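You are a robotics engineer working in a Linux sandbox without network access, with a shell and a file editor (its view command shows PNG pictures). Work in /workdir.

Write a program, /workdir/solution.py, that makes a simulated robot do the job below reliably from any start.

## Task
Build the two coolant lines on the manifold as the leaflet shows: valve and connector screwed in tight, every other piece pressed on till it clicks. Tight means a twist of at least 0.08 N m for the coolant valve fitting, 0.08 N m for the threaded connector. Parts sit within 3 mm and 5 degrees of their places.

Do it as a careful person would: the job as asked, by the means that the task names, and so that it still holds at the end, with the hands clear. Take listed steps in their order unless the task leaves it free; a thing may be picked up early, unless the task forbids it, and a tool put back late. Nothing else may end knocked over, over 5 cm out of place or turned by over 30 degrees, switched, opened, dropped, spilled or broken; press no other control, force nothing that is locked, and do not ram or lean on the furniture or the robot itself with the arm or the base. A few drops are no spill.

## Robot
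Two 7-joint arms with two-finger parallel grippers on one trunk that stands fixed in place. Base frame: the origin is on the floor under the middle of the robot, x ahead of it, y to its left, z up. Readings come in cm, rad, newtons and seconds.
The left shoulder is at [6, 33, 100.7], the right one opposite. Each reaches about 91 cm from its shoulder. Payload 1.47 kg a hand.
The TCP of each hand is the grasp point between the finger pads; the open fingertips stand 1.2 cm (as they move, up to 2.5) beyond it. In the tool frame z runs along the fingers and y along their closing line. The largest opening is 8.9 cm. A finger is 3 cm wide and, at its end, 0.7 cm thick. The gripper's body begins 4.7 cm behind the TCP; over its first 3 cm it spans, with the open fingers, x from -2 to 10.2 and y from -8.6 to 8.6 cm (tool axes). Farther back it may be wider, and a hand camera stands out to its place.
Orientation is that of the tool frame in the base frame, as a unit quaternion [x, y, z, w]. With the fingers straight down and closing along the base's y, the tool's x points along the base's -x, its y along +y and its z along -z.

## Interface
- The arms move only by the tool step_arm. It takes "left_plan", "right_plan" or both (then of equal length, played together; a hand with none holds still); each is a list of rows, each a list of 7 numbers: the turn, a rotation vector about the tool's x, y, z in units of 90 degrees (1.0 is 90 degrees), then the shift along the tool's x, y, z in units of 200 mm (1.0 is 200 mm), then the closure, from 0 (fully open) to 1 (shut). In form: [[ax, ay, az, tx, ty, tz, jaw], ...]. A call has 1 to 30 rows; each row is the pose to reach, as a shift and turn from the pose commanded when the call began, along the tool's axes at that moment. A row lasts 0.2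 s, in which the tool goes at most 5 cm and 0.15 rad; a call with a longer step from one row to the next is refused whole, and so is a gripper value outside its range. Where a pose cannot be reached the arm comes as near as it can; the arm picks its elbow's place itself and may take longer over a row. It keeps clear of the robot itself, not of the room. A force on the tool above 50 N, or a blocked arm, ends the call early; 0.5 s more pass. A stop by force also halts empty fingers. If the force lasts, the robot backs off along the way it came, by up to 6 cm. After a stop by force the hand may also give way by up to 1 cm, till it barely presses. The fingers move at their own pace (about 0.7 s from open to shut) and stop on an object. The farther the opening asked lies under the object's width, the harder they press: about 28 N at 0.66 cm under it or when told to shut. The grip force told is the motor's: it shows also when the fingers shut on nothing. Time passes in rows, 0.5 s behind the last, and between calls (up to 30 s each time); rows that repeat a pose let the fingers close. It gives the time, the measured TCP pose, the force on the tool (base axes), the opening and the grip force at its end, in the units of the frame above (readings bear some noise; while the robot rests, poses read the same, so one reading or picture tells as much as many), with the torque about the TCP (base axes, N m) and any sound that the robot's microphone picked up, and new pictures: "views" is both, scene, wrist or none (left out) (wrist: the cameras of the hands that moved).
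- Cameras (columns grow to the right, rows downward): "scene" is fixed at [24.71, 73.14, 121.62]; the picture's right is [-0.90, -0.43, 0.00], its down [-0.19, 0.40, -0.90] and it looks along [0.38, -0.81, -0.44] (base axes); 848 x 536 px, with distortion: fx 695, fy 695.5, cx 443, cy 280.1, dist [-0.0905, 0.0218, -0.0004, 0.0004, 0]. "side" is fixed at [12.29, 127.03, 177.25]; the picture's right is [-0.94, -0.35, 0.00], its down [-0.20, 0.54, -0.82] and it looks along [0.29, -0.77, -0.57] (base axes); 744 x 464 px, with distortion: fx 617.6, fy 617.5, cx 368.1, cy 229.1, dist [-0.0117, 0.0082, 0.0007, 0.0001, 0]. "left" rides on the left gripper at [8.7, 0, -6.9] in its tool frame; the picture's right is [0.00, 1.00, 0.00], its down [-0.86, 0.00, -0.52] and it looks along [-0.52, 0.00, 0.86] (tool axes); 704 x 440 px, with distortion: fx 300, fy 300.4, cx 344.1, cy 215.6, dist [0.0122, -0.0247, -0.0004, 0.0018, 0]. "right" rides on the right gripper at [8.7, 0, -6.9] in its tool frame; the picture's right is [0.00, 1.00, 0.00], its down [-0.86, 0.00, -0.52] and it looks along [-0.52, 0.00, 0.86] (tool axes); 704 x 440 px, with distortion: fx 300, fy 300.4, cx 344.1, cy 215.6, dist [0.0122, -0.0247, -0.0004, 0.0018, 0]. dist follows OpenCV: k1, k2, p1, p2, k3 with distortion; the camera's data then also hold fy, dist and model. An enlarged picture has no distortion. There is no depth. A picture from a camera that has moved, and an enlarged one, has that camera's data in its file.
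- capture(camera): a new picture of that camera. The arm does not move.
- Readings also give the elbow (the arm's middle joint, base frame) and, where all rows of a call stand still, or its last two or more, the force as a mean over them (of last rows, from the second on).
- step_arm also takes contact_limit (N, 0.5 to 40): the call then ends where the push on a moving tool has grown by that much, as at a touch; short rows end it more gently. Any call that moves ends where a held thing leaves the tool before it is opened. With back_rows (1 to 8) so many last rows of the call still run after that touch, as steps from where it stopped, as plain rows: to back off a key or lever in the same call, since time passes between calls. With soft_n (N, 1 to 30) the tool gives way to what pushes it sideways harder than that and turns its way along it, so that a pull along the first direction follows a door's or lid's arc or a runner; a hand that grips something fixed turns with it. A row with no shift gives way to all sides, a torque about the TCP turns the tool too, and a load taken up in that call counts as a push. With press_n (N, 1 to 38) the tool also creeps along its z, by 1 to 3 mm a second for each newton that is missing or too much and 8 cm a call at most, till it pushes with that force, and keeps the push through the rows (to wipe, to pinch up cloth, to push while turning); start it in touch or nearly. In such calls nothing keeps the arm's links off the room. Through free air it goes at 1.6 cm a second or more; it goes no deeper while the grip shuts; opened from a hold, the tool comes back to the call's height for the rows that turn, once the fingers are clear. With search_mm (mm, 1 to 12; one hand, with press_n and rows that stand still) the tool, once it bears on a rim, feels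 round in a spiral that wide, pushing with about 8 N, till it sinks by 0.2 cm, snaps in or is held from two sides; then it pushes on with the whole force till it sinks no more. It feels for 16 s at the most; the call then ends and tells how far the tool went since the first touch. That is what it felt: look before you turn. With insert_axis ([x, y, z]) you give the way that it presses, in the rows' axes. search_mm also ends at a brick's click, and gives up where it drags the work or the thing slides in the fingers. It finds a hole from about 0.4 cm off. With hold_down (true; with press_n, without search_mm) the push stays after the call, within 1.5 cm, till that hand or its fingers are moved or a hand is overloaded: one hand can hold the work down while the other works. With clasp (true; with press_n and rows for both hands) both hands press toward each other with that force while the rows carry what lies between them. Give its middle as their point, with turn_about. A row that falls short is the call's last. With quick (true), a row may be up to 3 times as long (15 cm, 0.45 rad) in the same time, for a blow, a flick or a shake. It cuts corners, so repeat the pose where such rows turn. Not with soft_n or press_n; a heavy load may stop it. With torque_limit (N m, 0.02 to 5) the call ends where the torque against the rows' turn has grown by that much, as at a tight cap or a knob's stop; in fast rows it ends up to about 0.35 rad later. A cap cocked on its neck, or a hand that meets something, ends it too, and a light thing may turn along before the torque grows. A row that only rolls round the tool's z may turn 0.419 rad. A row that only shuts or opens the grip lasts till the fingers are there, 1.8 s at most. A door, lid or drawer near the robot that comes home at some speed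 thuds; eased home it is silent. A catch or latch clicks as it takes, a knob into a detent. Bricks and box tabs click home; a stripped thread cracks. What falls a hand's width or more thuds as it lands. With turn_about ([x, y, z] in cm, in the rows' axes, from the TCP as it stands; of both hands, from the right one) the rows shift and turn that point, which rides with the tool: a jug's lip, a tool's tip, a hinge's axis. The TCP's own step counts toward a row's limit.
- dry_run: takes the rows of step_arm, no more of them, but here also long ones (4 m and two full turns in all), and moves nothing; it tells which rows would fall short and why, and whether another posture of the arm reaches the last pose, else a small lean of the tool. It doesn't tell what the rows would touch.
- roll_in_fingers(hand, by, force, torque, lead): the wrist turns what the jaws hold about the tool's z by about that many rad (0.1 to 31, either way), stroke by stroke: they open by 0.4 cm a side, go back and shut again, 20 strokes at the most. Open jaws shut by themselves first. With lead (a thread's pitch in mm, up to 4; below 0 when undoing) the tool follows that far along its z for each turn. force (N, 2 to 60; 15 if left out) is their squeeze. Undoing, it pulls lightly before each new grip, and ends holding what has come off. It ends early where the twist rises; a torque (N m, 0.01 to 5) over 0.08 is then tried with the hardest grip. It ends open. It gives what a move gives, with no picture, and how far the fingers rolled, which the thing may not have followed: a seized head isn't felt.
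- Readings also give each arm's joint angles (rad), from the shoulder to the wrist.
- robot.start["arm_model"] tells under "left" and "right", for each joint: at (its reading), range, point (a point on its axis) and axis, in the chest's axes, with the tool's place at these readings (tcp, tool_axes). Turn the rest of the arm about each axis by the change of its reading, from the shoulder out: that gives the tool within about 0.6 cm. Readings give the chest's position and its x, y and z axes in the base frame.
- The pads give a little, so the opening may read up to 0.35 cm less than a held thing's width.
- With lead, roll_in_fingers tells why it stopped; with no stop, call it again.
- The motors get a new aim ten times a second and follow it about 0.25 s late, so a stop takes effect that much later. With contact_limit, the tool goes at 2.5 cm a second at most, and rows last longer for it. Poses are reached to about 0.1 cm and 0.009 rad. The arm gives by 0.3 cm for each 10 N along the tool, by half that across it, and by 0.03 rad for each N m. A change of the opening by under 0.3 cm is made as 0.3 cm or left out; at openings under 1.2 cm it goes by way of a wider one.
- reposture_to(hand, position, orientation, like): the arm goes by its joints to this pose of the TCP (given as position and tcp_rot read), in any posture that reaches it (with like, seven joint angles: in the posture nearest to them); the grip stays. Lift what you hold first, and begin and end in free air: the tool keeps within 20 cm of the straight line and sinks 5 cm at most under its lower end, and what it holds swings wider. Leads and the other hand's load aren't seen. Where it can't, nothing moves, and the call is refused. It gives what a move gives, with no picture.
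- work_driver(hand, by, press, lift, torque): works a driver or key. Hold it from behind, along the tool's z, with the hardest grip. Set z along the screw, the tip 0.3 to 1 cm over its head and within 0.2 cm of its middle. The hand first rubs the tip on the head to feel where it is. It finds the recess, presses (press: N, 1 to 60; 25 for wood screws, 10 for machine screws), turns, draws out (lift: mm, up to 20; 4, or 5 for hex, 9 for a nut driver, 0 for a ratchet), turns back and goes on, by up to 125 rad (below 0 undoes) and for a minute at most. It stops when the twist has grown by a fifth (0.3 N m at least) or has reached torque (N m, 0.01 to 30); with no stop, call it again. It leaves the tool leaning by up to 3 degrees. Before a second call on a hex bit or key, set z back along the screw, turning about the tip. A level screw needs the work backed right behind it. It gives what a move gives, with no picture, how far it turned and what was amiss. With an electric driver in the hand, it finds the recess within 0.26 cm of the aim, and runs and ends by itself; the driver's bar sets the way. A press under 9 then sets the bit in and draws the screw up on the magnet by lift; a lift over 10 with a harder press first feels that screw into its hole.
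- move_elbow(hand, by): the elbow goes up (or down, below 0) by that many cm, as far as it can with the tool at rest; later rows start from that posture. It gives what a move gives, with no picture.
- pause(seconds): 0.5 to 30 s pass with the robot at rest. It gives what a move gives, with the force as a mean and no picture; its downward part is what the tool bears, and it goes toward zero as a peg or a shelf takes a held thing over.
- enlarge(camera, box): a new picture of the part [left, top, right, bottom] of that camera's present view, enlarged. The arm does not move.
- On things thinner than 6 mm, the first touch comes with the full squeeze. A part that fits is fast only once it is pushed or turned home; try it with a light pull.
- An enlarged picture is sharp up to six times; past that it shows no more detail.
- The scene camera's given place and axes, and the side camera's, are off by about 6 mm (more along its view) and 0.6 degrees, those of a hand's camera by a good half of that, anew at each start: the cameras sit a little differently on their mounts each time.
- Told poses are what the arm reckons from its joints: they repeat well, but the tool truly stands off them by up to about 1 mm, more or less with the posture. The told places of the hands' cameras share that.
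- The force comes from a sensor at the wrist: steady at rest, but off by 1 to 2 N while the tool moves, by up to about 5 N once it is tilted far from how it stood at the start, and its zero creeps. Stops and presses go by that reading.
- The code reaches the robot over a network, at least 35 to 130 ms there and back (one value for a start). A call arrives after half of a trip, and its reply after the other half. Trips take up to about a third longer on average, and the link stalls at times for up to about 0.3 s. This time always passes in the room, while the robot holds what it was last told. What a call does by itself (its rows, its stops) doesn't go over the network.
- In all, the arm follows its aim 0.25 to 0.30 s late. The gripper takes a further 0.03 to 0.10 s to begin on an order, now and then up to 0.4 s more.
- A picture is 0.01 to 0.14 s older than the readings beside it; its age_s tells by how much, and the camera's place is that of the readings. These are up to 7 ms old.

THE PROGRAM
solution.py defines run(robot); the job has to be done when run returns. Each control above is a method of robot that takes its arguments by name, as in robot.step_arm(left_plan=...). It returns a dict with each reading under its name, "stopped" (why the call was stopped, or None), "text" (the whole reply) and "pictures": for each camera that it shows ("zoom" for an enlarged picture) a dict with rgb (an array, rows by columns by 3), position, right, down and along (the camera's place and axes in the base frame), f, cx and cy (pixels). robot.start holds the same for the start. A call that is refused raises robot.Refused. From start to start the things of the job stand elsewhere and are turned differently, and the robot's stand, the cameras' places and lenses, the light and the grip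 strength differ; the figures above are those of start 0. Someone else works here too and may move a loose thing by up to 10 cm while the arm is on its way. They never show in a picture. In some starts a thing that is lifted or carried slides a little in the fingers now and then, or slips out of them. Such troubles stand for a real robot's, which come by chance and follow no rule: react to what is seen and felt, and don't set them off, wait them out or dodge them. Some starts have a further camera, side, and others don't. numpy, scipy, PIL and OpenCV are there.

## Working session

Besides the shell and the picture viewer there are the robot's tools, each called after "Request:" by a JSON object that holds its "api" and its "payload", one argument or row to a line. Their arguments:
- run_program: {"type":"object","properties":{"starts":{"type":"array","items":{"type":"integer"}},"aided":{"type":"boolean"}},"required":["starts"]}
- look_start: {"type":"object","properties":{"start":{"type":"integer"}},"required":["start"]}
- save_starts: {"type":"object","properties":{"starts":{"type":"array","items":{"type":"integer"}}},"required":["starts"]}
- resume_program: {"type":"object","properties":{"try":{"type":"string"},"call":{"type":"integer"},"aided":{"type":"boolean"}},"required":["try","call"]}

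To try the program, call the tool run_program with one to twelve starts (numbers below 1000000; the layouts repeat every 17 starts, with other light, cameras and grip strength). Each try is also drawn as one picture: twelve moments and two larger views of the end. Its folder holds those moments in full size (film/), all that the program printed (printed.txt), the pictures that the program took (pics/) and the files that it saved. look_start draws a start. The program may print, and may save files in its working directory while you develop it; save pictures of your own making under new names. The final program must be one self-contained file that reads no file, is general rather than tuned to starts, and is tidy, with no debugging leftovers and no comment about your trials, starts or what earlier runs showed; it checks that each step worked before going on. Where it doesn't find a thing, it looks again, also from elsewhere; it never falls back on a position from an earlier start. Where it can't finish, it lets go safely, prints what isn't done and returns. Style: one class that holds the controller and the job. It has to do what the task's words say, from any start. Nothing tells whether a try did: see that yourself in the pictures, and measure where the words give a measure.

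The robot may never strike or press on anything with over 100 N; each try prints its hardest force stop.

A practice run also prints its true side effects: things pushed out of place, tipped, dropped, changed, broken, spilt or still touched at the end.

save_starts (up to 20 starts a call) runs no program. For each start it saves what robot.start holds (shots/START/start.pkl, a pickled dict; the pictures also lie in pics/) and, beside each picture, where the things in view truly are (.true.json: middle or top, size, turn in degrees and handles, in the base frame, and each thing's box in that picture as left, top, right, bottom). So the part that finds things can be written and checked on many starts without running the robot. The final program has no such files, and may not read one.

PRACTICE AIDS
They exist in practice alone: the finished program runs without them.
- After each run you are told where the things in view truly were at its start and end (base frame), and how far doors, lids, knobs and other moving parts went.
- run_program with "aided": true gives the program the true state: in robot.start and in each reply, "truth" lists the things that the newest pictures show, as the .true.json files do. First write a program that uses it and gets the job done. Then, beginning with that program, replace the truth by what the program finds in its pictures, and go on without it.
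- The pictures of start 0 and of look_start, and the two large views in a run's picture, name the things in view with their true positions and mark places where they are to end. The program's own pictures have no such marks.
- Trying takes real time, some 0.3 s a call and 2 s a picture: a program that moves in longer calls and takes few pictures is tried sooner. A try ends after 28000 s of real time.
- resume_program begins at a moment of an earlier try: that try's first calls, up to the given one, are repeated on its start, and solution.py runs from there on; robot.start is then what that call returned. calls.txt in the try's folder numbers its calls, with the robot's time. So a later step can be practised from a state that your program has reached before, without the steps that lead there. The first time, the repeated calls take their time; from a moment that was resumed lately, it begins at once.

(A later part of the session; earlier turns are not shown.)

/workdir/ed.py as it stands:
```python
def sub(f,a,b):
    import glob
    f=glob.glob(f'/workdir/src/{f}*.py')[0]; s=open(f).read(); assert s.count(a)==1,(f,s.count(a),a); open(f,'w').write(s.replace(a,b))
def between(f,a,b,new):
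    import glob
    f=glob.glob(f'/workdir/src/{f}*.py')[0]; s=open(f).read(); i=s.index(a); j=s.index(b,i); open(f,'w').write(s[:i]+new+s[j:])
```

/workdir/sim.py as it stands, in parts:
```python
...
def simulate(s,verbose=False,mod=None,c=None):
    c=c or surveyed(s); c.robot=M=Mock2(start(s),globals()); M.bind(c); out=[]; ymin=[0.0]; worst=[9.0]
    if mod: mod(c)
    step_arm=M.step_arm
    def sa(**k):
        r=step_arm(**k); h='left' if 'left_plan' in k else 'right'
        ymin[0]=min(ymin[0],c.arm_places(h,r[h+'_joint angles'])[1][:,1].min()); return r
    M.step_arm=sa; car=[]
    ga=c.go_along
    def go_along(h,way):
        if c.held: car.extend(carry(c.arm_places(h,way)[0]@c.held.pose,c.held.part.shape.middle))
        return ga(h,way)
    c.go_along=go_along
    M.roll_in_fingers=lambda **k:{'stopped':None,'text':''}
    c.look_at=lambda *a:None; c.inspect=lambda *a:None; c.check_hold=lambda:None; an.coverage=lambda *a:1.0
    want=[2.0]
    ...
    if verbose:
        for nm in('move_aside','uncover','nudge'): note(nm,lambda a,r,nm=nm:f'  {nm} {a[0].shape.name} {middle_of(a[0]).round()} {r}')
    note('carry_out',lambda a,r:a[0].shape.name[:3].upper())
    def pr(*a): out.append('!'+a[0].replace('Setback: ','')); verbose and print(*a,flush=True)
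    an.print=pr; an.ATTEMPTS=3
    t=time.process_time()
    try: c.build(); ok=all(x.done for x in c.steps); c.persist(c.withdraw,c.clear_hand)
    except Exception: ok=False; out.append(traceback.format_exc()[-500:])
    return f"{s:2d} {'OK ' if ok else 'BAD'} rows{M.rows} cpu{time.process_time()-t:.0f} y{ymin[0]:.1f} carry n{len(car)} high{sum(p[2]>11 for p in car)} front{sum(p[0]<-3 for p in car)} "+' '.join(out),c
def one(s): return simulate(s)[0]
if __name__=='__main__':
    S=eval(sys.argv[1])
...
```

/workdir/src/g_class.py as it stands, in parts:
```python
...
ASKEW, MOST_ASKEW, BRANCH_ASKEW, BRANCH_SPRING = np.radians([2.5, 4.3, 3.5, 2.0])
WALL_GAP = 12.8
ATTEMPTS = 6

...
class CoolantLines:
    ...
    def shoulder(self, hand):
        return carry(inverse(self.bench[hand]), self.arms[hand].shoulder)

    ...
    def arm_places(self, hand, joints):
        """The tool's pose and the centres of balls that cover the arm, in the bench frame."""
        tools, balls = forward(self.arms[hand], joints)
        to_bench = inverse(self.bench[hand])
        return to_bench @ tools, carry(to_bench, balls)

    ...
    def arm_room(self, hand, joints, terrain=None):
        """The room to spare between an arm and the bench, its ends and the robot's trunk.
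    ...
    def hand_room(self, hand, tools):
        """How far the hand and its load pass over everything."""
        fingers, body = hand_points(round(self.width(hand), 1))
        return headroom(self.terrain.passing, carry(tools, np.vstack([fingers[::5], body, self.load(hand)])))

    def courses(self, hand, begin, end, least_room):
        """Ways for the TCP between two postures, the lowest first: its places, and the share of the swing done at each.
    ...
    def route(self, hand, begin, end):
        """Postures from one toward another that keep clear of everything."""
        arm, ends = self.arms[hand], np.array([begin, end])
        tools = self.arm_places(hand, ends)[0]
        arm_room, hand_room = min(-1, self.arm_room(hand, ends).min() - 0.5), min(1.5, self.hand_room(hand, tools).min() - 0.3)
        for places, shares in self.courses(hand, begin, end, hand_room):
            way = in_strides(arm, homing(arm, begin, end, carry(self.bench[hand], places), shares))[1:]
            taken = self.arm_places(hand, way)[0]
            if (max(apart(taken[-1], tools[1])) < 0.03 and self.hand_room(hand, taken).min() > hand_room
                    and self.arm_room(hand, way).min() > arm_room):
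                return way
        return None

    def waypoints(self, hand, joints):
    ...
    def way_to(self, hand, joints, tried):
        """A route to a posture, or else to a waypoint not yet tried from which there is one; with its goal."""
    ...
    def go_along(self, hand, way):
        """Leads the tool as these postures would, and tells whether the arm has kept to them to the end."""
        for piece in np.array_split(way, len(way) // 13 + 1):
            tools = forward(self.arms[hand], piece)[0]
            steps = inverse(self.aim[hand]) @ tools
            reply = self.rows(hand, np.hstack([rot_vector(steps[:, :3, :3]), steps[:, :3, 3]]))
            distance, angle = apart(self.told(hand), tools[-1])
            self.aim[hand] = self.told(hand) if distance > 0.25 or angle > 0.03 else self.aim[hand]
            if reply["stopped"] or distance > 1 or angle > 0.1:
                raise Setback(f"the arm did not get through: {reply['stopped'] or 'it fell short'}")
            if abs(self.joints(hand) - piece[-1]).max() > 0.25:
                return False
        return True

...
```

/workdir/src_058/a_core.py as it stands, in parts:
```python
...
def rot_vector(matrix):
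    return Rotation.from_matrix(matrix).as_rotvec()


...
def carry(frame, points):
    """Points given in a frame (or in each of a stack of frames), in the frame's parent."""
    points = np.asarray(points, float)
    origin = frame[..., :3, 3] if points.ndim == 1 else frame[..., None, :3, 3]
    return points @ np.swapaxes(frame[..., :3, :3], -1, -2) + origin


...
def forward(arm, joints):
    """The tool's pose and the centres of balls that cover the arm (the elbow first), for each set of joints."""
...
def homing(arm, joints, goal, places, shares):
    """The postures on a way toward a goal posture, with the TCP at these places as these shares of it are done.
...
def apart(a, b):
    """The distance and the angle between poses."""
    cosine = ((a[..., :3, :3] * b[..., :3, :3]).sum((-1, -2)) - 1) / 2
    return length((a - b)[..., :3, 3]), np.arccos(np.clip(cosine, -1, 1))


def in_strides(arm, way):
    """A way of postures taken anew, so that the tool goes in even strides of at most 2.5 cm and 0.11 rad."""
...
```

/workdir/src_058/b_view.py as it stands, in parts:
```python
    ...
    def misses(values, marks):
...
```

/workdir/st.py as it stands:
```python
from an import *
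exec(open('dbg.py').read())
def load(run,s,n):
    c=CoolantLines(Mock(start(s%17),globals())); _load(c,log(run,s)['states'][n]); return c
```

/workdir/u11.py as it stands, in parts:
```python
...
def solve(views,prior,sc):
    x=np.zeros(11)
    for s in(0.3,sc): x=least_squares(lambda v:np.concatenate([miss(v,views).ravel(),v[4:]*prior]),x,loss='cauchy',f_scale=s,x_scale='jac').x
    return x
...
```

View /workdir/runs/059_start10/film.png

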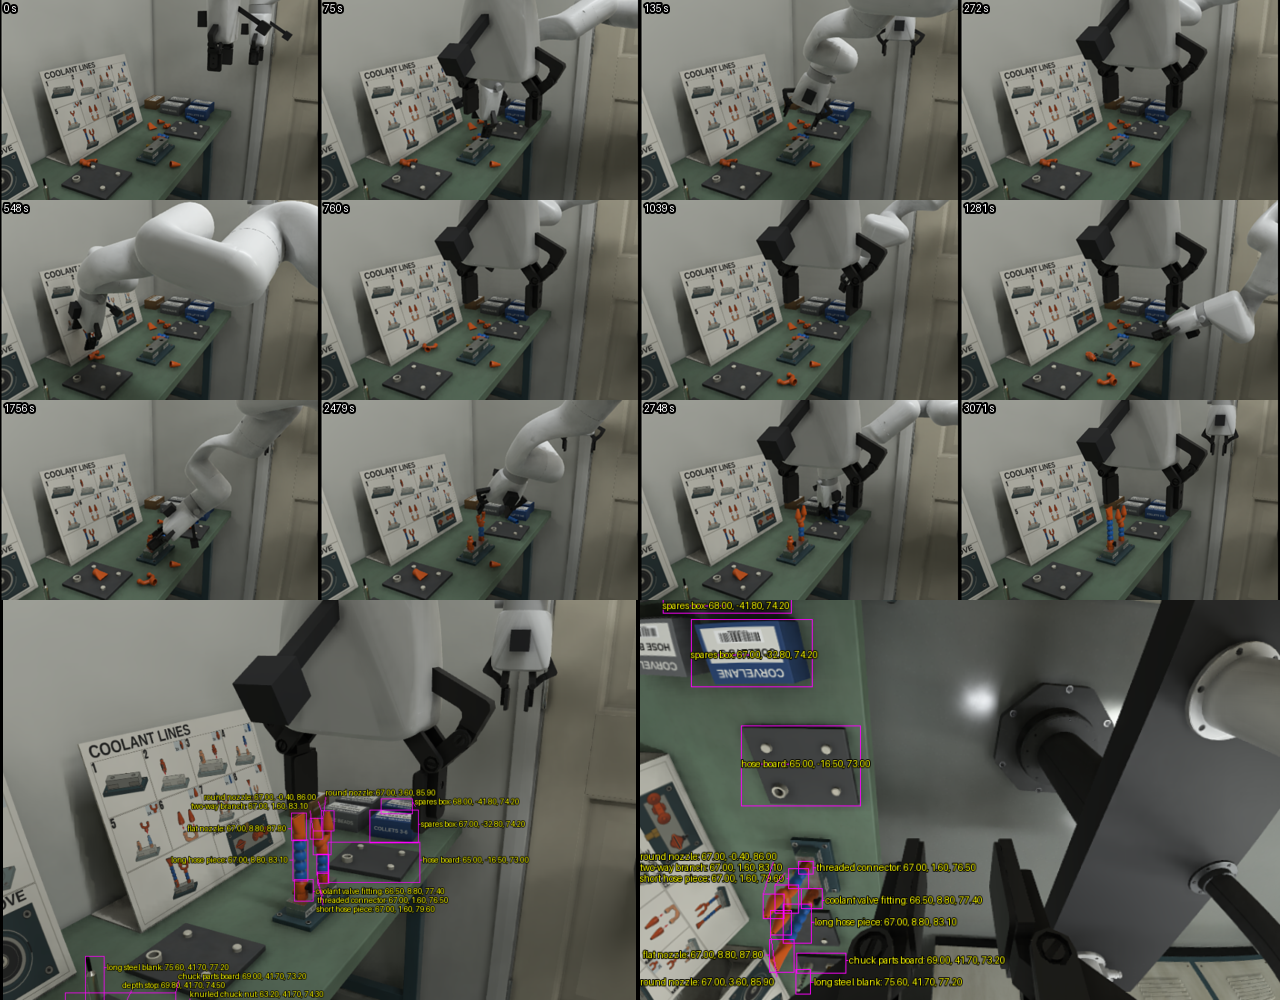

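```bash
cd /workdir && grep -E '^\[(626|627|628)\]' runs/059_start10/trace.txt | cut -c1-420; cat src/a_core.py | sed -n 60,260p
```

```text
[626]    step r  p[-17.14 -28.6   20.52] F[-0.1  0.6 -1.3] Tz-0.05 w8.89 g0.1   aim-p[-0.01  0.01  0.07] n10 q[ 0.14 -0.14  0.4   2.56  1.69 -0.27 -0.36]
[627]    step r  p[-18.83 -28.44  23.06] F[-0.   1.3 -1.1] Tz-0.13 w8.89 g0.1 the right forearm leant on something, up to 39 N hardest press of base, trunk or arm so far: 37 N stops so far: 1 stopped in row 6 (right hand): the arm was blocked (forearm on something outside)  aim-p[0. 0. 0.] n10 q[ 0.75 -0.36 -0.25  2.81  1.07 -0.29  0.37]
[627] !! Setback: the arm did not get through: stopped in row 6 (right hand): the arm was blocked (forearm on something outside); the commanded pose is now the measured one.
[627] > recover 
[628]    step r {'contact_limit': 15} p[-18.78 -28.44  24.06] F[ 0.3  1.2 -1.1] Tz-0.11 w8.89 g0.0 hardest press of base, trunk or arm so far: 37 N stops so far: 1  aim-p[-0.05 -0.    0.  ] n2 q[ 0.56 -0.37 -0.06  2.77  1.22 -0.22  0.25]
[628] > survey 
    turn, place = np.asarray(turn, float), np.asarray(place, float)
    out = np.zeros(np.broadcast_shapes(turn.shape[:-2], place.shape[:-1]) + (4, 4))
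    out[..., :3, :3], out[..., :3, 3], out[..., 3, 3] = turn, place, 1
    return out


def shifted(frame, shift):
    return pose(frame[..., :3, :3], frame[..., :3, 3] + shift)


def turned(frame, turn, pivot):
    return pose(turn @ frame[:3, :3], pivot + turn @ (frame[:3, 3] - pivot))


def inverse(frame):
    return np.linalg.inv(frame)


def carry(frame, points):
    """Points given in a frame (or in each of a stack of frames), in the frame's parent."""
    points = np.asarray(points, float)
    origin = frame[..., :3, 3] if points.ndim == 1 else frame[..., None, :3, 3]
    return points @ np.swapaxes(frame[..., :3, :3], -1, -2) + origin


def angle_between(a, b):
    return np.arccos(np.clip((unit(a) * unit(b)).sum(-1), -1, 1))


def box_points(low, high, step):
    """Points on the faces of a box."""
    ticks = [np.linspace(a, b, int(np.ceil((b - a) / step)) + 1) for a, b in zip(low, high)]
    grid = np.stack(np.meshgrid(*ticks), -1).reshape(-1, 3)
    return grid[(np.isclose(grid, low) | np.isclose(grid, high)).any(1)]


# ---------------------------------------------------------------- the arms and hands

WIDEST = 8.9
PAD_HALF, PAD_LENGTH, PAD_THICK = 1.5, 4.0, 0.7
CAMERA = pose(np.array([[0, 1, 0], [-0.856, 0, -0.517], [-0.517, 0, 0.856]]).T, (8.7, 0, -6.9))
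TOOL_DOWN = np.diag([1.0, -1.0, -1.0])
ARM_RADIUS = 6.5
HAND_BALLS = np.array([(0, 0, -10), (5, 0, -8), (0, 0, -2)])
PLATFORM_FRONT, PLATFORM_TOP = 22.0, 75.0


def fingertip(opening):
    """How far the fingertips stand beyond the TCP."""
    return float(np.interp(opening, [0, 3.2, 4.4, 5.5, 7.2, 8.9], [2.45, 2.45, 2.33, 2.15, 1.77, 1.2]))


@lru_cache(maxsize=None)
def hand_points(opening):
    """Points on the fingers and on the rest of the hand, in the tool frame."""
    side, tip = opening / 2, fingertip(opening)
    finger = np.vstack([box_points((-PAD_HALF, side, tip - PAD_LENGTH), (PAD_HALF, side + PAD_THICK, tip), 0.5),
                        box_points((-0.9, side + 0.9, tip - PAD_LENGTH), (0.9, side + 1.25, tip - 0.9), 0.6)])
    joints = [(side + 0.3, -4.7), (side + 0.3, tip - 4.5), (side + 1.5, tip - 4.4), (side + 4.8, tip - 6.8),
              (side + 4.4, tip - 9)]
    link = np.array([(x, y, z) for a, b in zip(joints, joints[1:]) for y, z in np.linspace(a, b, 4)
                     for x in (-1.2, 0, 1.2)])
    body = np.vstack([link, link * [1, -1, 1], box_points((-2.4, -5.2, -8), (2.4, 5.2, -4.7), 1.7),
                      box_points((-3.7, -5.2, -15), (3.7, 5.2, -9), 2.1), box_points((-5.8, -2, -12), (-3, 2, -8.2), 2),
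                      box_points((7.2, -1.6, -10.1), (11, 1.6, -6.3), 1.9), np.linspace((4, 0, -12), (7, 0, -9.5), 3)])
    return np.vstack([finger, finger * [1, -1, 1]]), body


def arm_geometry(start, hand):
    """The arm's links, found by turning the told joints back to zero."""
    model, chest = start["arm_model"][hand], pose(np.array(start["chest axes"]).T, start["chest position"])
    frame, points, axes = chest, [], []
    for reading, point, axis in zip(model["at"], np.array(model["point"]), unit(model["axis"])):
        points.append(carry(frame, point))
        axes.append(frame[:3, :3] @ axis)
        frame = frame @ turned(pose(), rot(-reading * axis), point)
    tool = frame @ pose(np.array(model["tool_axes"]).T, model["tcp"])
    upper, fore = (points[3] - points[0]) * [1, 0, 1], (points[5] - points[3]) * [1, 0, 1]
    return Record(shoulder=points[0], upper=upper, fore=fore, last=(tool[:3, 3] - points[5]) * [1, 0, 1],
                  sign=np.sign([axis[2 - i % 2] for i, axis in enumerate(axes)]), tool=np.round(tool[:3, :3]),
                  straight=np.arctan2(upper[0], upper[2]) - np.arctan2(fore[0], fore[2]),
                  limits=np.array(model["range"]).T)


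def forward(arm, joints):
    """The tool's pose and the centres of balls that cover the arm (the elbow first), for each set of joints."""
    q = np.moveaxis(np.asarray(joints, float) * arm.sign, -1, 0)
    upper = rot_z(q[0]) @ rot_y(q[1]) @ rot_z(q[2])
    fore = upper @ rot_y(q[3])
    last = fore @ rot_z(q[4]) @ rot_y(q[5])
    elbow = arm.shoulder + upper @ arm.upper
    wrist = elbow + fore @ arm.fore
    balls = [elbow] + [elbow + fore @ (arm.fore * [1, 1, share]) for share in (0.2, 0.45, 0.7, 0.85, 1)]
    balls += [wrist + last @ (arm.last * [1, 1, share]) for share in (0, 0.25)]
    return pose(last @ rot_z(q[6]) @ arm.tool, wrist + last @ arm.last), np.stack(balls, -2)


def postures(arm, tool, finer=None):
    """Joint sets that put the tool at a pose, in closed form for a range of angles of the last joint."""
    q7 = np.linspace(-2.9, 2.9, 117) if finer is None else finer
    last = tool[:3, :3] @ arm.tool.T @ rot_z(-q7)
    span = tool[:3, 3] - last @ arm.last - arm.shoulder
    a, b = length(arm.upper), length(arm.fore)
    cosine = (length(span) ** 2 - a * a - b * b) / (2 * a * b)
    q4 = arm.straight + np.arccos(np.clip(cosine, -1, 1))
    folded = arm.upper + rot_y(q4) @ arm.fore
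    slant, span = np.arctan2(folded[:, 0], folded[:, 2]), unit(span)
    along = (last[:, :, 1] * span).sum(1)
    across = unit(last[:, :, 1] - along[:, None] * span)
    swivel = -along / np.tan(q4 - slant) / np.sqrt(np.maximum(1 - along ** 2, 1e-9))
    ok = (abs(cosine) < 0.96) & (abs(swivel) < 1)
    if finer is None and 0 < ok.sum() < 30:
        return postures(arm, tool, (q7[ok, None] + [-0.025, -0.0125, 0, 0.0125]).ravel())
    q7, last, q4, slant, span, across, swivel = (v[ok] for v in (q7, last, q4, slant, span, across, swivel[:, None]))
    found = []
    for side, flip in product((1, -1), (1, -1)):
        normal = swivel * across + side * np.sqrt(1 - swivel ** 2) * np.cross(span, across)
        upper = np.stack([normal, np.cross(span, normal), span], -1) @ rot_y(-slant)
        wrist = np.swapaxes(upper @ rot_y(q4), 1, 2) @ last
        found.append(np.stack([np.arctan2(flip * upper[:, 1, 2], flip * upper[:, 0, 2]),
                               flip * np.arccos(np.clip(upper[:, 2, 2], -1, 1)),
                               np.arctan2(flip * upper[:, 2, 1], -flip * upper[:, 2, 0]), q4,
                               np.arctan2(-wrist[:, 0, 1], wrist[:, 1, 1]),
                               np.arctan2(-wrist[:, 2, 0], wrist[:, 2, 2]), q7], -1))
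    joints = np.concatenate(found) * arm.sign
    allowed = ((joints > arm.limits[0] + 0.14) & (joints < arm.limits[1] - 0.14)).all(1)
    return joints[allowed & (joints[:, 1] * arm.sign[1] > -0.9) & (abs(joints[:, 2]) < 0.7)]


def strain(arm, joints):
    """How awkward postures are: twisted, near a joint's end, stretched out or with too many axes in line."""
    room = np.minimum(joints - arm.limits[0], arm.limits[1] - joints)
    bend = joints[..., 3] * arm.sign[3] - arm.straight
    return (5 * (np.maximum(0, 0.6 - room) ** 2).sum(-1) + 8 * np.maximum(0, 0.75 - bend) ** 2
            + joints ** 2 @ [0, 0, 0.5, 0, 0.3, 0, 0.04] + 1.5 * np.exp(-(joints[..., 1] ** 2 + joints[..., 5] ** 2) / 0.25))


def steer(arm, joints, tools, rounds=8):
    """Joint sets near the given ones that come as near to the tool poses as they can."""
    joints = np.array(joints, float)
    for _ in range(rounds):
        now = forward(arm, joints[:, None] + np.vstack([np.zeros(7), 1e-4 * np.eye(7)]))[0]
        turn = tools[:, None, :3, :3] @ np.swapaxes(now[..., :3, :3], -1, -2)
        miss = np.concatenate([(tools[:, None, :3, 3] - now[..., :3, 3]) / 15,
                               rot_vector(turn.reshape(-1, 3, 3)).reshape(-1, 8, 3)], -1)
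        slope = (miss[:, :1] - miss[:, 1:]) / 1e-4
        step = (slope @ np.linalg.solve(np.swapaxes(slope, 1, 2) @ slope + 0.004 * np.eye(6), miss[:, 0, :, None]))[..., 0]
        joints += step * 0.25 / np.maximum(0.25, abs(step).max(1, keepdims=True))
        joints = np.clip(joints, arm.limits[0] + 0.1, arm.limits[1] - 0.1)
        joints[:, 3] = arm.sign[3] * np.maximum(joints[:, 3] * arm.sign[3], arm.straight + 0.25)
    return joints


def homing(arm, joints, goal, places, shares):
    """The postures on a way toward a goal posture, with the TCP at these places as these shares of it are done.

    An arm that is led by its tool moves its joints as little as it can, so it ends with its elbow elsewhere. Each
    turn of the tool is chosen from the posture that the arm then has, so that the wrist bends the goal's way.
    """
    way = [joints]
    for place, before, share in zip(places[1:], shares, shares[1:]):
        wish = way[-1] + (goal - way[-1]) * (share - before) / max(1 - before, 1e-6)
        wish[:4] = steer(arm, wish[None], pose(forward(arm, wish)[0][:3, :3], place)[None], 2)[0, :4]
        turn = rot_vector(forward(arm, goal)[0][:3, :3] @ forward(arm, wish)[0][:3, :3].T)
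        tool = pose(rot(turn * np.clip(3 * share - 2, 0, 1) ** 2) @ forward(arm, wish)[0][:3, :3], place)
        way.append(steer(arm, way[-1][None], tool[None], 3)[0])
    way.append(steer(arm, way[-1][None], forward(arm, goal)[0][None])[0])
    return np.array(way)


def in_steps(corners, shares, swing):
    """Places along corners, each with the share of a swing of the joints that is done there, in small even steps."""
    effort = np.cumsum([0, *(length(np.diff(corners, axis=0)) / 3 + np.diff(shares) * swing / 0.12)])
    at = np.linspace(0, effort[-1], int(effort[-1]) + 3)
    return np.stack([np.interp(at, effort, column) for column in np.transpose(corners)], -1), np.interp(at, effort, shares)


def apart(a, b):
    """The distance and the angle between poses."""
    cosine = ((a[..., :3, :3] * b[..., :3, :3]).sum((-1, -2)) - 1) / 2
    return length((a - b)[..., :3, 3]), np.arccos(np.clip(cosine, -1, 1))


def in_strides(arm, way):
    """A way of postures taken anew, so that the tool goes in even strides of at most 2.5 cm and 0.11 rad."""
    way = np.vstack([np.linspace(a, b, 4, endpoint=False) for a, b in zip(way, way[1:])] + [way[-1]])
    tools = forward(arm, way)[0]
    distance, angle = apart(tools[:-1], tools[1:])
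    effort = np.cumsum([0, *np.max([distance / 2.5, angle / 0.11, abs(np.diff(way, axis=0)).max(1) / 0.15], 0) + 1e-6])
    at = np.linspace(0, effort[-1], int(effort[-1]) + 2)
    return np.stack([np.interp(at, effort, column) for column in way.T], -1)
```

```bash
cd /workdir && cat > u15.py <<'E'
from st import *
np.set_printoptions(precision=2,suppress=True,linewidth=200)
c=load(59,10,625); h='right'
print('lane',c.lane,'ends',c.ends,'shoulder',c.shoulder(h),'rest',c.resting[h],c.arm_places(h,c.resting[h])[0][:3,3])
way,g=c.way_to(h,c.resting[h],[])
for q in way:
    t,b=c.arm_places(h,q); print(q,t[:3,3],'elbow',b[0],'ymin',b[:,1].min().round(1))
for q in ([ 0.14,-0.14,0.4,2.56,1.69,-0.27,-0.36],[0.75,-0.36,-0.25,2.81,1.07,-0.29,0.37]):
    t,b=c.arm_places(h,np.array(q)); print(t[:3,3],'\n',b,'\nbase',carry(c.bench[h],b))
E
python u15.py
```

```text
lane (np.float64(-41.2), np.float64(64.2)) ends [-54.  77.] shoulder [-60.92 -38.24  28.72] rest [ 0.02 -0.4   0.1   2.19  0.04  1.35  1.6 ] [-24.93 -33.19  33.  ]
[ 0.48  0.8   0.3   1.97  1.5  -1.14 -0.43] [-10.33 -24.55   9.62] elbow [-39.89 -25.45  45.45] ymin -25.4
[ 0.43  0.68  0.33  2.12  1.44 -1.04 -0.38] [-11.01 -24.95  10.72] elbow [-41.48 -27.39  48.47] ymin -27.4
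[ 0.37  0.54  0.36  2.25  1.4  -0.92 -0.33] [-11.8  -25.42  11.97] elbow [-43.64 -29.52  51.32] ymin -29.5
[ 0.3   0.4   0.39  2.35  1.38 -0.78 -0.29] [-12.68 -25.93  13.36] elbow [-46.37 -31.54  53.8 ] ymin -31.5
[ 0.25  0.26  0.41  2.43  1.4  -0.64 -0.28] [-13.66 -26.52  14.92] elbow [-49.61 -33.21  55.78] ymin -33.2
[ 0.21  0.14  0.42  2.46  1.51 -0.5  -0.33] [-14.68 -27.14  16.55] elbow [-52.8  -34.36  57.08] ymin -34.4
[ 0.19  0.07  0.41  2.45  1.66 -0.43 -0.45] [-15.4  -27.57  17.7 ] elbow [-54.72 -34.93  57.64] ymin -34.9
[ 0.17  0.01  0.41  2.44  1.81 -0.38 -0.58] [-16.03 -27.94  18.69] elbow [-56.29 -35.36  57.98] ymin -35.4
[ 0.14 -0.08  0.4   2.48  1.85 -0.31 -0.58] [-16.77 -28.38  19.99] elbow [-58.79 -35.87  58.31] ymin -35.9
[ 0.11 -0.14  0.43  2.55  1.75 -0.27 -0.43] [-17.14 -28.58  20.58] elbow [-60.43 -35.99  58.39] ymin -36.0
[ 0.06 -0.19  0.47  2.6   1.64 -0.22 -0.29] [-17.36 -28.73  21.12] elbow [-61.87 -35.91  58.37] ymin -35.9
[ 0.02 -0.24  0.49  2.63  1.62 -0.17 -0.23] [-17.8  -28.99  21.54] elbow [-63.37 -35.81  58.28] ymin -35.8
[-0.02 -0.3   0.49  2.63  1.77 -0.08 -0.32] [-18.28 -29.24  22.3 ] elbow [-65.13 -35.68  58.07] ymin -35.7
[-0.05 -0.38  0.47  2.66  1.86  0.   -0.33] [-18.85 -29.6   23.25] elbow [-67.2  -35.59  57.69] ymin -35.6
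[-0.01 -0.44  0.39  2.7   1.84  0.06 -0.24] [-19.44 -29.94  24.2 ] elbow [-69.08 -36.2   57.27] ymin -36.2
[ 0.04 -0.5   0.31  2.74  1.76  0.12 -0.11] [-19.93 -30.25  25.03] elbow [-70.62 -37.04  56.83] ymin -37.0
[ 0.08 -0.54  0.24  2.77  1.66  0.16  0.04] [-20.34 -30.47  25.64] elbow [-71.78 -37.81  56.42] ymin -37.8
[ 0.08 -0.57  0.21  2.79  1.54  0.2   0.19] [-20.52 -30.63  26.11] elbow [-72.55 -38.07  56.12] ymin -38.5
[ 0.07 -0.6   0.18  2.81  1.42  0.24  0.34] [-20.8  -30.74  26.47] elbow [-73.28 -38.21  55.79] ymin -39.0
[ 0.03 -0.62  0.19  2.81  1.3   0.31  0.48] [-20.91 -30.79  26.94] elbow [-73.88 -37.63  55.5 ] ymin -39.5
[-0.02 -0.65  0.19  2.81  1.17  0.38  0.63] [-21.26 -31.01  27.13] elbow [-74.43 -36.99  55.21] ymin -39.8
[-0.1  -0.65  0.22  2.77  1.03  0.49  0.78] [-21.35 -30.93  27.7 ] elbow [-74.46 -35.83  55.11] ymin -39.9
[-0.17 -0.65  0.24  2.72  0.88  0.61  0.93] [-21.71 -31.19  27.98] elbow [-74.22 -34.68  55.1 ] ymin -39.8
[-0.24 -0.63  0.27  2.64  0.75  0.74  1.05] [-21.93 -31.24  28.44] elbow [-73.27 -33.75  55.42] ymin -39.3
[-0.3  -0.59  0.31  2.56  0.63  0.86  1.15] [-22.24 -31.45  28.77] elbow [-72.17 -33.16  55.8 ] ymin -38.5
[-0.34 -0.55  0.35  2.48  0.52  0.97  1.24] [-22.51 -31.63  29.16] elbow [-70.84 -32.86  56.26] ymin -37.5
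[-0.38 -0.51  0.39  2.39  0.42  1.07  1.31] [-22.82 -31.83  29.58] elbow [-69.47 -32.75  56.69] ymin -36.3
[-0.41 -0.46  0.43  2.31  0.33  1.17  1.38] [-23.15 -32.12  30.13] elbow [-68.09 -32.8   57.09] ymin -34.9
[-0.43 -0.42  0.47  2.23  0.23  1.28  1.45] [-23.73 -32.47  31.06] elbow [-66.99 -32.87  57.35] ymin -33.3
[-0.43 -0.45  0.46  2.18  0.2   1.37  1.45] [-24.93 -33.19  33.  ] elbow [-67.64 -32.56  57.15] ymin -33.2
[-17.03 -28.67  20.74] 
 [[-60.52 -36.12  58.4 ]
 [-51.63 -30.83  58.27]
 [-46.65 -28.27  51.79]
 [-41.68 -25.71  45.31]
 [-38.69 -24.17  41.42]
 [-35.7  -22.64  37.53]
 [-33.71 -29.85  38.9 ]
 [-29.54 -29.55  34.36]] 
base [[  6.39 -30.9  130.38]
 [ 15.29 -25.62 130.25]
 [ 20.27 -23.06 123.77]
 [ 25.26 -20.51 117.29]
 [ 28.24 -18.98 113.41]
 [ 31.23 -17.45 109.52]
 [ 33.22 -24.67 110.88]
 [ 37.39 -24.38 106.34]]
[-18.97 -28.34  22.9 ] 
 [[-64.1  -42.99  57.93]
 [-55.13 -37.85  57.49]
 [-50.73 -34.68  50.87]
 [-46.33 -31.51  44.24]
 [-43.69 -29.61  40.27]
 [-41.05 -27.71  36.29]
 [-36.56 -32.87  39.61]
 [-32.16 -31.74  35.43]] 
base [[  2.8  -37.76 129.91]
 [ 11.78 -32.63 129.48]
 [ 16.19 -29.47 122.85]
 [ 20.6  -26.31 116.23]
 [ 23.24 -24.41 112.25]
 [ 25.88 -22.51 108.27]
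 [ 30.36 -27.68 111.6 ]
 [ 34.76 -26.56 107.42]]
```

```bash
cd /workdir && cat > u16.py <<'E'
from st import *
import re,glob
np.set_printoptions(precision=2,suppress=True,linewidth=200)
for f in sorted(glob.glob('runs/05[349]_start*/trace.txt')):
    r,s=map(int,re.findall(r'(\d+)_start(\d+)',f)[0]); L=log(r,s); c=load(r,s,max(L['states']))
    n=0; ys=[]
    for l in open(f):
        m=re.search(r'go (\w) n(\d+) (STRAYED)? p\[(.*?)\] q\[(.*?)\] dq(\S+)',l)
        if m:
            n+=1; h='left' if m[1]=='l' else 'right'; q=np.array(m[5].split(),float); y=c.arm_places(h,q)[1][:,1].min(); ys.append(y)
            if m[3]: print('   ',r,s,l.split()[0],h[0],'n',m[2],q,'ymin %.1f'%y)
    print(r,s,n,'ymin %.1f'%min(ys),'lane %.1f'%c.lane[0])
E
python u16.py 2>&1 | cut -c1-150
```

```text
    53 0 [260] r n 25 [-0.2  -0.27  0.64  2.5   0.9   0.36  0.26] ymin -34.3
53 0 137 ymin -40.7 lane -40.2
53 2 129 ymin -37.3 lane -40.2
    53 3 [490] l n 29 [ 0.42  0.11  0.22  2.32  1.15 -0.   -0.28] ymin 21.0
    53 3 [899] l n 24 [-0.11 -0.38 -0.1   2.18 -0.04  1.33  1.31] ymin 42.7
53 3 150 ymin -38.8 lane -40.2
    53 4 [674] r n 38 [ 0.52 -0.18 -0.7   2.61  0.18  0.41 -1.12] ymin -31.5
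    53 4 [761] r n 21 [-0.47 -0.11  0.68  2.43 -0.75  1.03 -0.19] ymin -26.0
    53 4 [986] r n 42 [ 1.75 -0.25 -1.36  2.37  0.7   0.02 -1.12] ymin -28.7
53 4 181 ymin -39.2 lane -40.2
    53 5 [215] r n 18 [-0.16  0.2   0.35  2.4   1.25 -0.17 -1.13] ymin -28.8
    53 5 [847] l n 38 [ 0.24  0.18  0.42  2.27  1.09 -0.24 -0.29] ymin 15.1
    53 5 [848] l n 23 [-1.64  0.89  2.18  2.42  1.94 -0.66 -0.98] ymin 34.4
53 5 216 ymin -40.5 lane -40.2
    53 6 [149] r n 24 [-0.99 -1.03  1.56  2.44  0.56  0.83  0.99] ymin -18.8
    53 6 [484] r n 41 [-1.23 -0.15  0.31  2.45 -2.05  0.01  0.69] ymin -33.1
    53 6 [607] r n 35 [ 0.43 -0.16 -0.58  2.59  0.06  0.43 -1.03] ymin -30.5
53 6 184 ymin -41.1 lane -40.2
    54 1 [971] l n 22 [-0.43 -0.42  0.3   2.58  0.12  0.53  0.25] ymin 23.2
54 1 168 ymin -42.0 lane -41.2
    54 10 [148] l n 16 [ 0.17  0.12  0.38  2.4   0.81 -0.02 -0.07] ymin 9.8
    54 10 [315] r n 41 [ 0.03 -0.39  0.09  2.19  0.04  1.35  1.61] ymin -38.1
54 10 125 ymin -42.0 lane -41.2
54 11 156 ymin -41.4 lane -40.2
    54 12 [879] r n 17 [-0.04  0.07  0.24  2.51 -0.02  0.07  0.79] ymin -22.2
    54 12 [913] r n 24 [-0.03  0.07  0.62  2.47  1.4  -0.05 -0.59] ymin -20.3
54 12 175 ymin -32.9 lane -40.2
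54 13 140 ymin -40.6 lane -40.2
54 14 153 ymin -41.0 lane -40.2
54 15 203 ymin -41.4 lane -40.2
    54 16 [692] r n 31 [ 0.2   0.55  0.26  2.63  0.16 -0.73 -0.2 ] ymin -28.0
54 16 139 ymin -38.0 lane -40.2
    54 3 [498] l n 26 [-0.34 -0.1   0.91  2.56  1.65  0.07 -0.47] ymin 26.1
54 3 114 ymin -39.2 lane -40.2
    54 7 [18] r n 17 [ 0.08 -0.39 -0.43  2.81 -2.19 -0.02 -1.22] ymin -35.8
    54 7 [107] r n 24 [-1.06  0.13  0.57  2.52  0.69  0.31  0.12] ymin -28.8
    54 7 [198] r n 31 [ 0.2   0.08  0.04  2.56  1.37 -0.04 -0.38] ymin -22.9
54 7 108 ymin -39.3 lane -40.2
    54 8 [971] r n 23 [-0.17 -0.15  0.3   2.59  1.6   0.14 -1.12] ymin -31.6
    54 8 [987] r n 32 [-0.54  0.35  1.28  2.13  2.17 -0.36 -1.62] ymin -29.8
54 8 224 ymin -41.1 lane -40.2
    54 9 [23] r n 43 [-0.64 -0.03  0.95  2.41 -0.51  0.81  1.19] ymin -25.4
    54 9 [713] r n 24 [ 1.87  0.83 -1.77  2.86  2.11  0.39  0.4 ] ymin -18.6
54 9 232 ymin -34.8 lane -40.2
    59 10 [246] l n 20 [-0.04  0.14  0.6   2.36  1.04  0.02 -0.35] ymin 9.3
59 10 305 ymin -42.3 lane -41.2
59 18 172 ymin -41.6 lane -41.2
    59 19 [267] l n 8 [ 0.06 -0.13  0.02  2.54 -0.01  0.38  0.01] ymin 29.8
    59 19 [303] r n 18 [ 1.99  1.51 -1.18  2.44  1.16  0.3   0.76] ymin -13.6
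    59 19 [315] r n 24 [ 0.93  0.12 -0.65  2.22  1.05  0.44  0.08] ymin -28.8
59 19 185 ymin -39.8 lane -40.2
    59 21 [417] r n 11 [ 0.72  0.14 -0.91  2.78 -0.35 -0.46 -2.05] ymin -22.2
    59 21 [422] r n 20 [ 1.06  0.18 -1.32  2.6  -0.43  0.06 -1.17] ymin -21.5
    59 21 [687] r n 38 [ 1.11 -0.27 -1.34  2.66  0.37  0.1  -1.97] ymin -33.9
59 21 215 ymin -40.2 lane -40.2
    59 22 [94] r n 36 [ 0.89  0.58 -0.83  1.87 -1.26 -0.23  0.96] ymin -17.9
59 22 199 ymin -39.6 lane -40.2
    59 23 [112] r n 32 [-0.66 -0.44  0.1   2.88  1.3   0.47 -0.53] ymin -30.3
    59 23 [480] r n 44 [-0.29  0.26 -0.46  1.55  3.06 -1.05 -0.12] ymin -25.8
    59 23 [486] r n 73 [-0.37 -0.65 -0.12  2.36  2.54  0.01 -0.2 ] ymin -35.5
59 23 177 ymin -38.4 lane -40.2
    59 25 [226] r n 23 [ 0.27 -0.09 -0.    2.56  1.66 -0.13 -1.22] ymin -27.8
59 25 176 ymin -39.8 lane -40.2
    59 29 [874] r n 31 [ 0.62  0.06 -0.03  2.47  1.03 -0.11 -0.71] ymin -19.4
59 29 150 ymin -33.6 lane -41.2
    59 3 [202] r n 20 [ 0.4  -0.12 -0.28  2.71  0.96 -0.17 -0.53] ymin -26.4
    59 3 [967] r n 30 [-0.24  0.13  0.76  2.41  0.73  0.12  0.57] ymin -21.7
59 3 241 ymin -41.3 lane -40.2
    59 30 [712] l n 32 [-0.46  1.76  1.26  2.07 -0.56 -0.9  -1.28] ymin 12.0
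59 30 157 ymin -40.3 lane -40.2
    59 7 [52] r n 29 [-0.06 -0.27  0.38  2.88  1.61 -0.42 -0.45] ymin -30.0
    59 7 [301] r n 30 [ 0.39  0.1  -0.1   2.57  1.34 -0.13 -0.3 ] ymin -22.1
    59 7 [400] r n 11 [ 0.42  0.12 -0.65  2.76 -0.44 -0.45 -2.06] ymin -23.4
    59 7 [834] r n 50 [ 1.91 -0.46 -1.43  2.46  0.67 -0.32 -1.19] ymin -30.0
59 7 148 ymin -37.6 lane -40.2
    59 9 [276] r n 11 [ 0.56  0.14 -0.82  2.75 -0.52 -0.47 -2.  ] ymin -22.7
    59 9 [280] r n 29 [ 1.06  0.14 -1.14  2.64 -0.86 -0.18 -1.37] ymin -22.0
59 9 128 ymin -38.1 lane -40.2
```

```bash
cd /workdir && cat > u17.py <<'E'
from st import *
import re,glob
np.set_printoptions(precision=2,suppress=True,linewidth=200)
def sig(arm,J):
    now=forward(arm,J[:,None]+np.vstack([np.zeros(7),1e-4*np.eye(7)]))[0]
    turn=now[:,:1,:3,:3]@np.swapaxes(now[:,1:,:3,:3],-1,-2)
    sl=np.concatenate([(now[:,:1,:3,3]-now[:,1:,:3,3])/15,rot_vector(turn.reshape(-1,3,3)).reshape(-1,7,3)],-1)/1e-4
    return np.linalg.svd(sl,compute_uv=False)[:,-1]
if __name__=='__main__':
    c=load(59,10,625); arm=c.arms['right']
    way,g=c.way_to('right',c.resting['right'],[]); print(sig(arm,way))
    S=[];N=[]
    for f in sorted(glob.glob('runs/05[349]_start*/trace.txt')):
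        for l in open(f):
            m=re.search(r'go (\w) n(\d+) (STRAYED)? p\[(.*?)\] q\[(.*?)\] dq(\S+)',l)
            if m: (S if m[3] else N).append([*np.array(m[5].split(),float),float(m[6])])
    S=np.array(S);N=np.array(N)
    print(np.sort(sig(arm,S[:,:7])))
    print(np.percentile(sig(arm,N[:,:7]),[0,1,5,10,25,50,75]))
    print(np.percentile(N[:,7],[50,90,99]))
E
python u17.py
```

```text
[0.36 0.32 0.28 0.23 0.18 0.13 0.1  0.08 0.06 0.04 0.02 0.01 0.05 0.08 0.1  0.12 0.13 0.15 0.17 0.21 0.26 0.33 0.39 0.46 0.5  0.52 0.52 0.52 0.51 0.52]
[0.02 0.02 0.03 0.03 0.03 0.04 0.06 0.06 0.07 0.08 0.08 0.08 0.09 0.09 0.1  0.1  0.11 0.11 0.13 0.14 0.14 0.14 0.14 0.19 0.21 0.21 0.21 0.24 0.25 0.25 0.26 0.26 0.26 0.27 0.27 0.27 0.27 0.27 0.29
 0.3  0.32 0.35 0.36 0.38 0.41 0.51 0.56 0.56]
[0.03 0.1  0.22 0.26 0.32 0.38 0.42]
[0.02 0.06 0.15]
```

```bash
cd /workdir && cat > e23.py <<'E'
from ed import *
between('a','def steer(arm, joints, tools, rounds=8):','def homing(','''def misses(arm, joints, tools):
    """How far joint sets miss tool poses, and how that shrinks as each joint turns."""
    now = forward(arm, joints[:, None] + np.vstack([np.zeros(7), 1e-4 * np.eye(7)]))[0]
    turn = tools[:, None, :3, :3] @ np.swapaxes(now[..., :3, :3], -1, -2)
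    miss = np.concatenate([(tools[:, None, :3, 3] - now[..., :3, 3]) / 15,
                           rot_vector(turn.reshape(-1, 3, 3)).reshape(-1, 8, 3)], -1)
    return miss[:, 0], (miss[:, :1] - miss[:, 1:]) / 1e-4


def freedom(arm, joints):
    """How far postures are from such in which the tool cannot move some way, and the elbow swings at random."""
    return np.linalg.svd(misses(arm, joints, forward(arm, joints)[0])[1], compute_uv=False)[:, -1]


def steer(arm, joints, tools, rounds=8):
    """Joint sets near the given ones that come as near to the tool poses as they can."""
    joints = np.array(joints, float)
    for _ in range(rounds):
        miss, slope = misses(arm, joints, tools)
        step = (slope @ np.linalg.solve(np.swapaxes(slope, 1, 2) @ slope + 0.004 * np.eye(6), miss[..., None]))[..., 0]
        joints += step * 0.25 / np.maximum(0.25, abs(step).max(1, keepdims=True))
        joints = np.clip(joints, arm.limits[0] + 0.1, arm.limits[1] - 0.1)
        joints[:, 3] = arm.sign[3] * np.maximum(joints[:, 3] * arm.sign[3], arm.straight + 0.25)
    return joints


''')
sub('g','''        for places, shares in self.courses(hand, begin, end, hand_room):
            way = in_strides(arm, homing(arm, begin, end, carry(self.bench[hand], places), shares))[1:]
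            taken = self.arm_places(hand, way)[0]
            if (max(apart(taken[-1], tools[1])) < 0.03 and self.hand_room(hand, taken).min() > hand_room
                    and self.arm_room(hand, way).min() > arm_room):
                return way
        return None
''','''        ways, enough = [], min(ENOUGH_FREEDOM, freedom(arm, ends).min() - 0.03)
        for places, shares in self.courses(hand, begin, end, hand_room):
            way = in_strides(arm, homing(arm, begin, end, carry(self.bench[hand], places), shares))[1:]
            taken = self.arm_places(hand, way)[0]
            if (max(apart(taken[-1], tools[1])) < 0.03 and self.hand_room(hand, taken).min() > hand_room
                    and self.arm_room(hand, way).min() > arm_room):
                if freedom(arm, way).min() > enough:
                    return way
                ways.append(way)
        return max(ways, key=lambda way: freedom(arm, way).min(), default=None)
''')
sub('g','''        for piece in np.array_split(way, len(way) // 13 + 1):
''','''        doubtful = freedom(self.arms[hand], way).min() < ENOUGH_FREEDOM
        for piece in np.array_split(way, len(way) // (4 if doubtful else 13) + 1):
''')
sub('g','''WALL_GAP = 12.8
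''','''WALL_GAP, ENOUGH_FREEDOM = 12.8, 0.13
''')
E
python e23.py; python - <<'E'
import re
s=open('/workdir/sim.py').read()
if 'FREE' not in s:
    s=s.replace("        if c.held: car.extend(","        FREE.append(freedom(c.arms[h],way).min())\n        if c.held: car.extend(").replace("M.step_arm=sa; car=[]","M.step_arm=sa; car=[]; FREE=[]").replace("carry n{len(car)}","free{np.sort(FREE)[:6].round(2).tolist()} carry n{len(car)}")
    open('/workdir/sim.py','w').write(s)
E
export OMP_NUM_THREADS=1 OPENBLAS_NUM_THREADS=1; python u15.py | head -34 | awk 'NR%3==1' | cut -c1-130; timeout 500 python sim.py '[10,4,7,1,9,6]' | cut -c1-220
```

```text
lane (np.float64(-41.2), np.float64(64.2)) ends [-54.  77.] shoulder [-60.92 -38.24  28.72] rest [ 0.02 -0.4   0.1   2.19  0.04  1
[ 0.49  0.71  0.31  1.96  1.53 -1.21 -0.39] [ -9.77 -24.21  16.12] elbow [-41.62 -25.99  47.77] ymin -26.0
[ 0.48  0.52  0.32  2.05  1.5  -1.2  -0.28] [ -9.79 -24.22  23.52] elbow [-45.   -28.07  51.72] ymin -28.1
[ 0.47  0.36  0.33  2.1   1.46 -1.2  -0.15] [ -9.78 -24.21  30.92] elbow [-48.34 -29.95  54.38] ymin -29.9
[ 0.46  0.24  0.33  2.1   1.41 -1.21 -0.02] [ -9.78 -24.22  38.32] elbow [-51.17 -31.48  56.01] ymin -31.5
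[ 0.45  0.16  0.33  2.05  1.35 -1.22  0.12] [ -9.78 -24.21  45.72] elbow [-53.15 -32.54  56.88] ymin -32.5
[ 0.45  0.1   0.32  1.96  1.29 -1.22  0.25] [ -9.77 -24.29  53.12] elbow [-54.54 -33.33  57.37] ymin -33.3
[ 0.38 -0.18  0.24  2.23  1.1  -0.81  0.45] [ -9.49 -25.88  54.01] elbow [-61.56 -37.16  58.45] ymin -37.2
[ 0.4  -0.37  0.05  2.3   1.01 -0.37  0.61] [ -9.16 -27.76  54.01] elbow [-66.15 -40.18  57.95] ymin -40.2
[ 0.23 -0.57  0.05  2.37  0.98  0.04  0.76] [-12.59 -29.72  54.01] elbow [-72.12 -40.64  56.19] ymin -40.6
[-0.1  -0.73  0.17  2.36  0.76  0.47  1.09] [-16.8 -30.8  54.1] elbow [-76.53 -35.8   53.94] ymin -38.1
[-0.26 -0.68  0.21  2.14  0.52  0.92  1.3 ] [-18.51 -31.27  54.01] elbow [-74.52 -33.45  54.75] ymin -37.3
10 BAD rows3351 cpu94 y-41.6 free[0.03, 0.08, 0.09, 0.09, 0.1, 0.11] carry n293 high92 front7 push:bra[-0. -8.] mv:bra mv:val push:con[ 3. -7.] mv:lon VAL CON SHO BRA ROU ROU LON FLA ine 1044, in work_up_to
  File "/workdir/sim.py", line 93, in g
    t=time.process_time(); r=f(*a); m=fmt(a,r)
                             ~^^^^
  File "<string>", line 1025, in carry_out
  File "<string>", line 1009, in aim_branch
  File "<string>", line 1000, in branch_twist
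  File "<string>", line 1000, in <genexpr>
  File "<string>", line 695, in refine
  File "<string>", line 598, in evidence
  File "<string>", line 538, in paint
AttributeError: 'NoneType' object has no attribute 'paints'

 4 BAD rows3455 cpu96 y-40.1 free[0.03, 0.03, 0.05, 0.05, 0.05, 0.05] carry n405 high229 front31 mv:bra mv:rou mv:rou mv:con mv:val VAL CON SHO BRA ROU ROU LON FLA ine 1044, in work_up_to
  File "/workdir/sim.py", line 93, in g
    t=time.process_time(); r=f(*a); m=fmt(a,r)
                             ~^^^^
  File "<string>", line 1025, in carry_out
  File "<string>", line 1009, in aim_branch
  File "<string>", line 1000, in branch_twist
  File "<string>", line 1000, in <genexpr>
  File "<string>", line 695, in refine
  File "<string>", line 598, in evidence
  File "<string>", line 538, in paint
AttributeError: 'NoneType' object has no attribute 'paints'

 7 BAD rows3325 cpu115 y-40.6 free[0.04, 0.05, 0.05, 0.06, 0.06, 0.06] carry n316 high184 front25 mv:bra mv:rou mv:rou mv:con mv:sho VAL CON SHO BRA ROU ROU LON FLA ine 1044, in work_up_to
  File "/workdir/sim.py", line 93, in g
    t=time.process_time(); r=f(*a); m=fmt(a,r)
                             ~^^^^
  File "<string>", line 1025, in carry_out
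  File "<string>", line 1009, in aim_branch
  File "<string>", line 1000, in branch_twist
  File "<string>", line 1000, in <genexpr>
  File "<string>", line 695, in refine
  File "<string>", line 598, in evidence
  File "<string>", line 538, in paint
AttributeError: 'NoneType' object has no attribute 'paints'

 1 BAD rows3229 cpu108 y-41.9 free[0.06, 0.09, 0.1, 0.1, 0.11, 0.12] carry n319 high92 front9 mv:bra mv:fla mv:rou mv:rou mv:sho VAL CON SHO BRA ROU ROU LON FLA ine 1044, in work_up_to
  File "/workdir/sim.py", line 93, in g
    t=time.process_time(); r=f(*a); m=fmt(a,r)
                             ~^^^^
  File "<string>", line 1025, in carry_out
  File "<string>", line 1009, in aim_branch
  File "<string>", line 1000, in branch_twist
  File "<string>", line 1000, in <genexpr>
  File "<string>", line 695, in refine
  File "<string>", line 598, in evidence
  File "<string>", line 538, in paint
AttributeError: 'NoneType' object has no attribute 'paints'

 9 BAD rows3956 cpu146 y-40.8 free[0.01, 0.03, 0.05, 0.05, 0.05, 0.07] carry n384 high181 front12 mv:fla mv:rou mv:rou mv:con mv:bra VAL CON SHO BRA ROU ROU LON !the arm does not take the posture. !the arm does not take 
  File "/workdir/sim.py", line 93, in g
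    t=time.process_time(); r=f(*a); m=fmt(a,r)
                             ~^^^^
  File "<string>", line 1025, in carry_out
  File "<string>", line 1009, in aim_branch
  File "<string>", line 1000, in branch_twist
  File "<string>", line 1000, in <genexpr>
  File "<string>", line 695, in refine
  File "<string>", line 598, in evidence
  File "<string>", line 538, in paint
AttributeError: 'NoneType' object has no attribute 'paints'

 6 BAD rows3236 cpu145 y-39.4 free[0.01, 0.03, 0.05, 0.06, 0.06, 0.08] carry n337 high146 front7 push:bra[ 2. -2.] mv:bra mv:fla mv:rou mv:rou VAL CON SHO mv:bra BRA ROU ROU LON FLA ine 1044, in work_up_to
  File "/workdir/sim.py", line 93, in g
    t=time.process_time(); r=f(*a); m=fmt(a,r)
                             ~^^^^
  File "<string>", line 1025, in carry_out
  File "<string>", line 1009, in aim_branch
  File "<string>", line 1000, in branch_twist
  File "<string>", line 1000, in <genexpr>
  File "<string>", line 695, in refine
  File "<string>", line 598, in evidence
  File "<string>", line 538, in paint
AttributeError: 'NoneType' object has no attribute 'paints'
```

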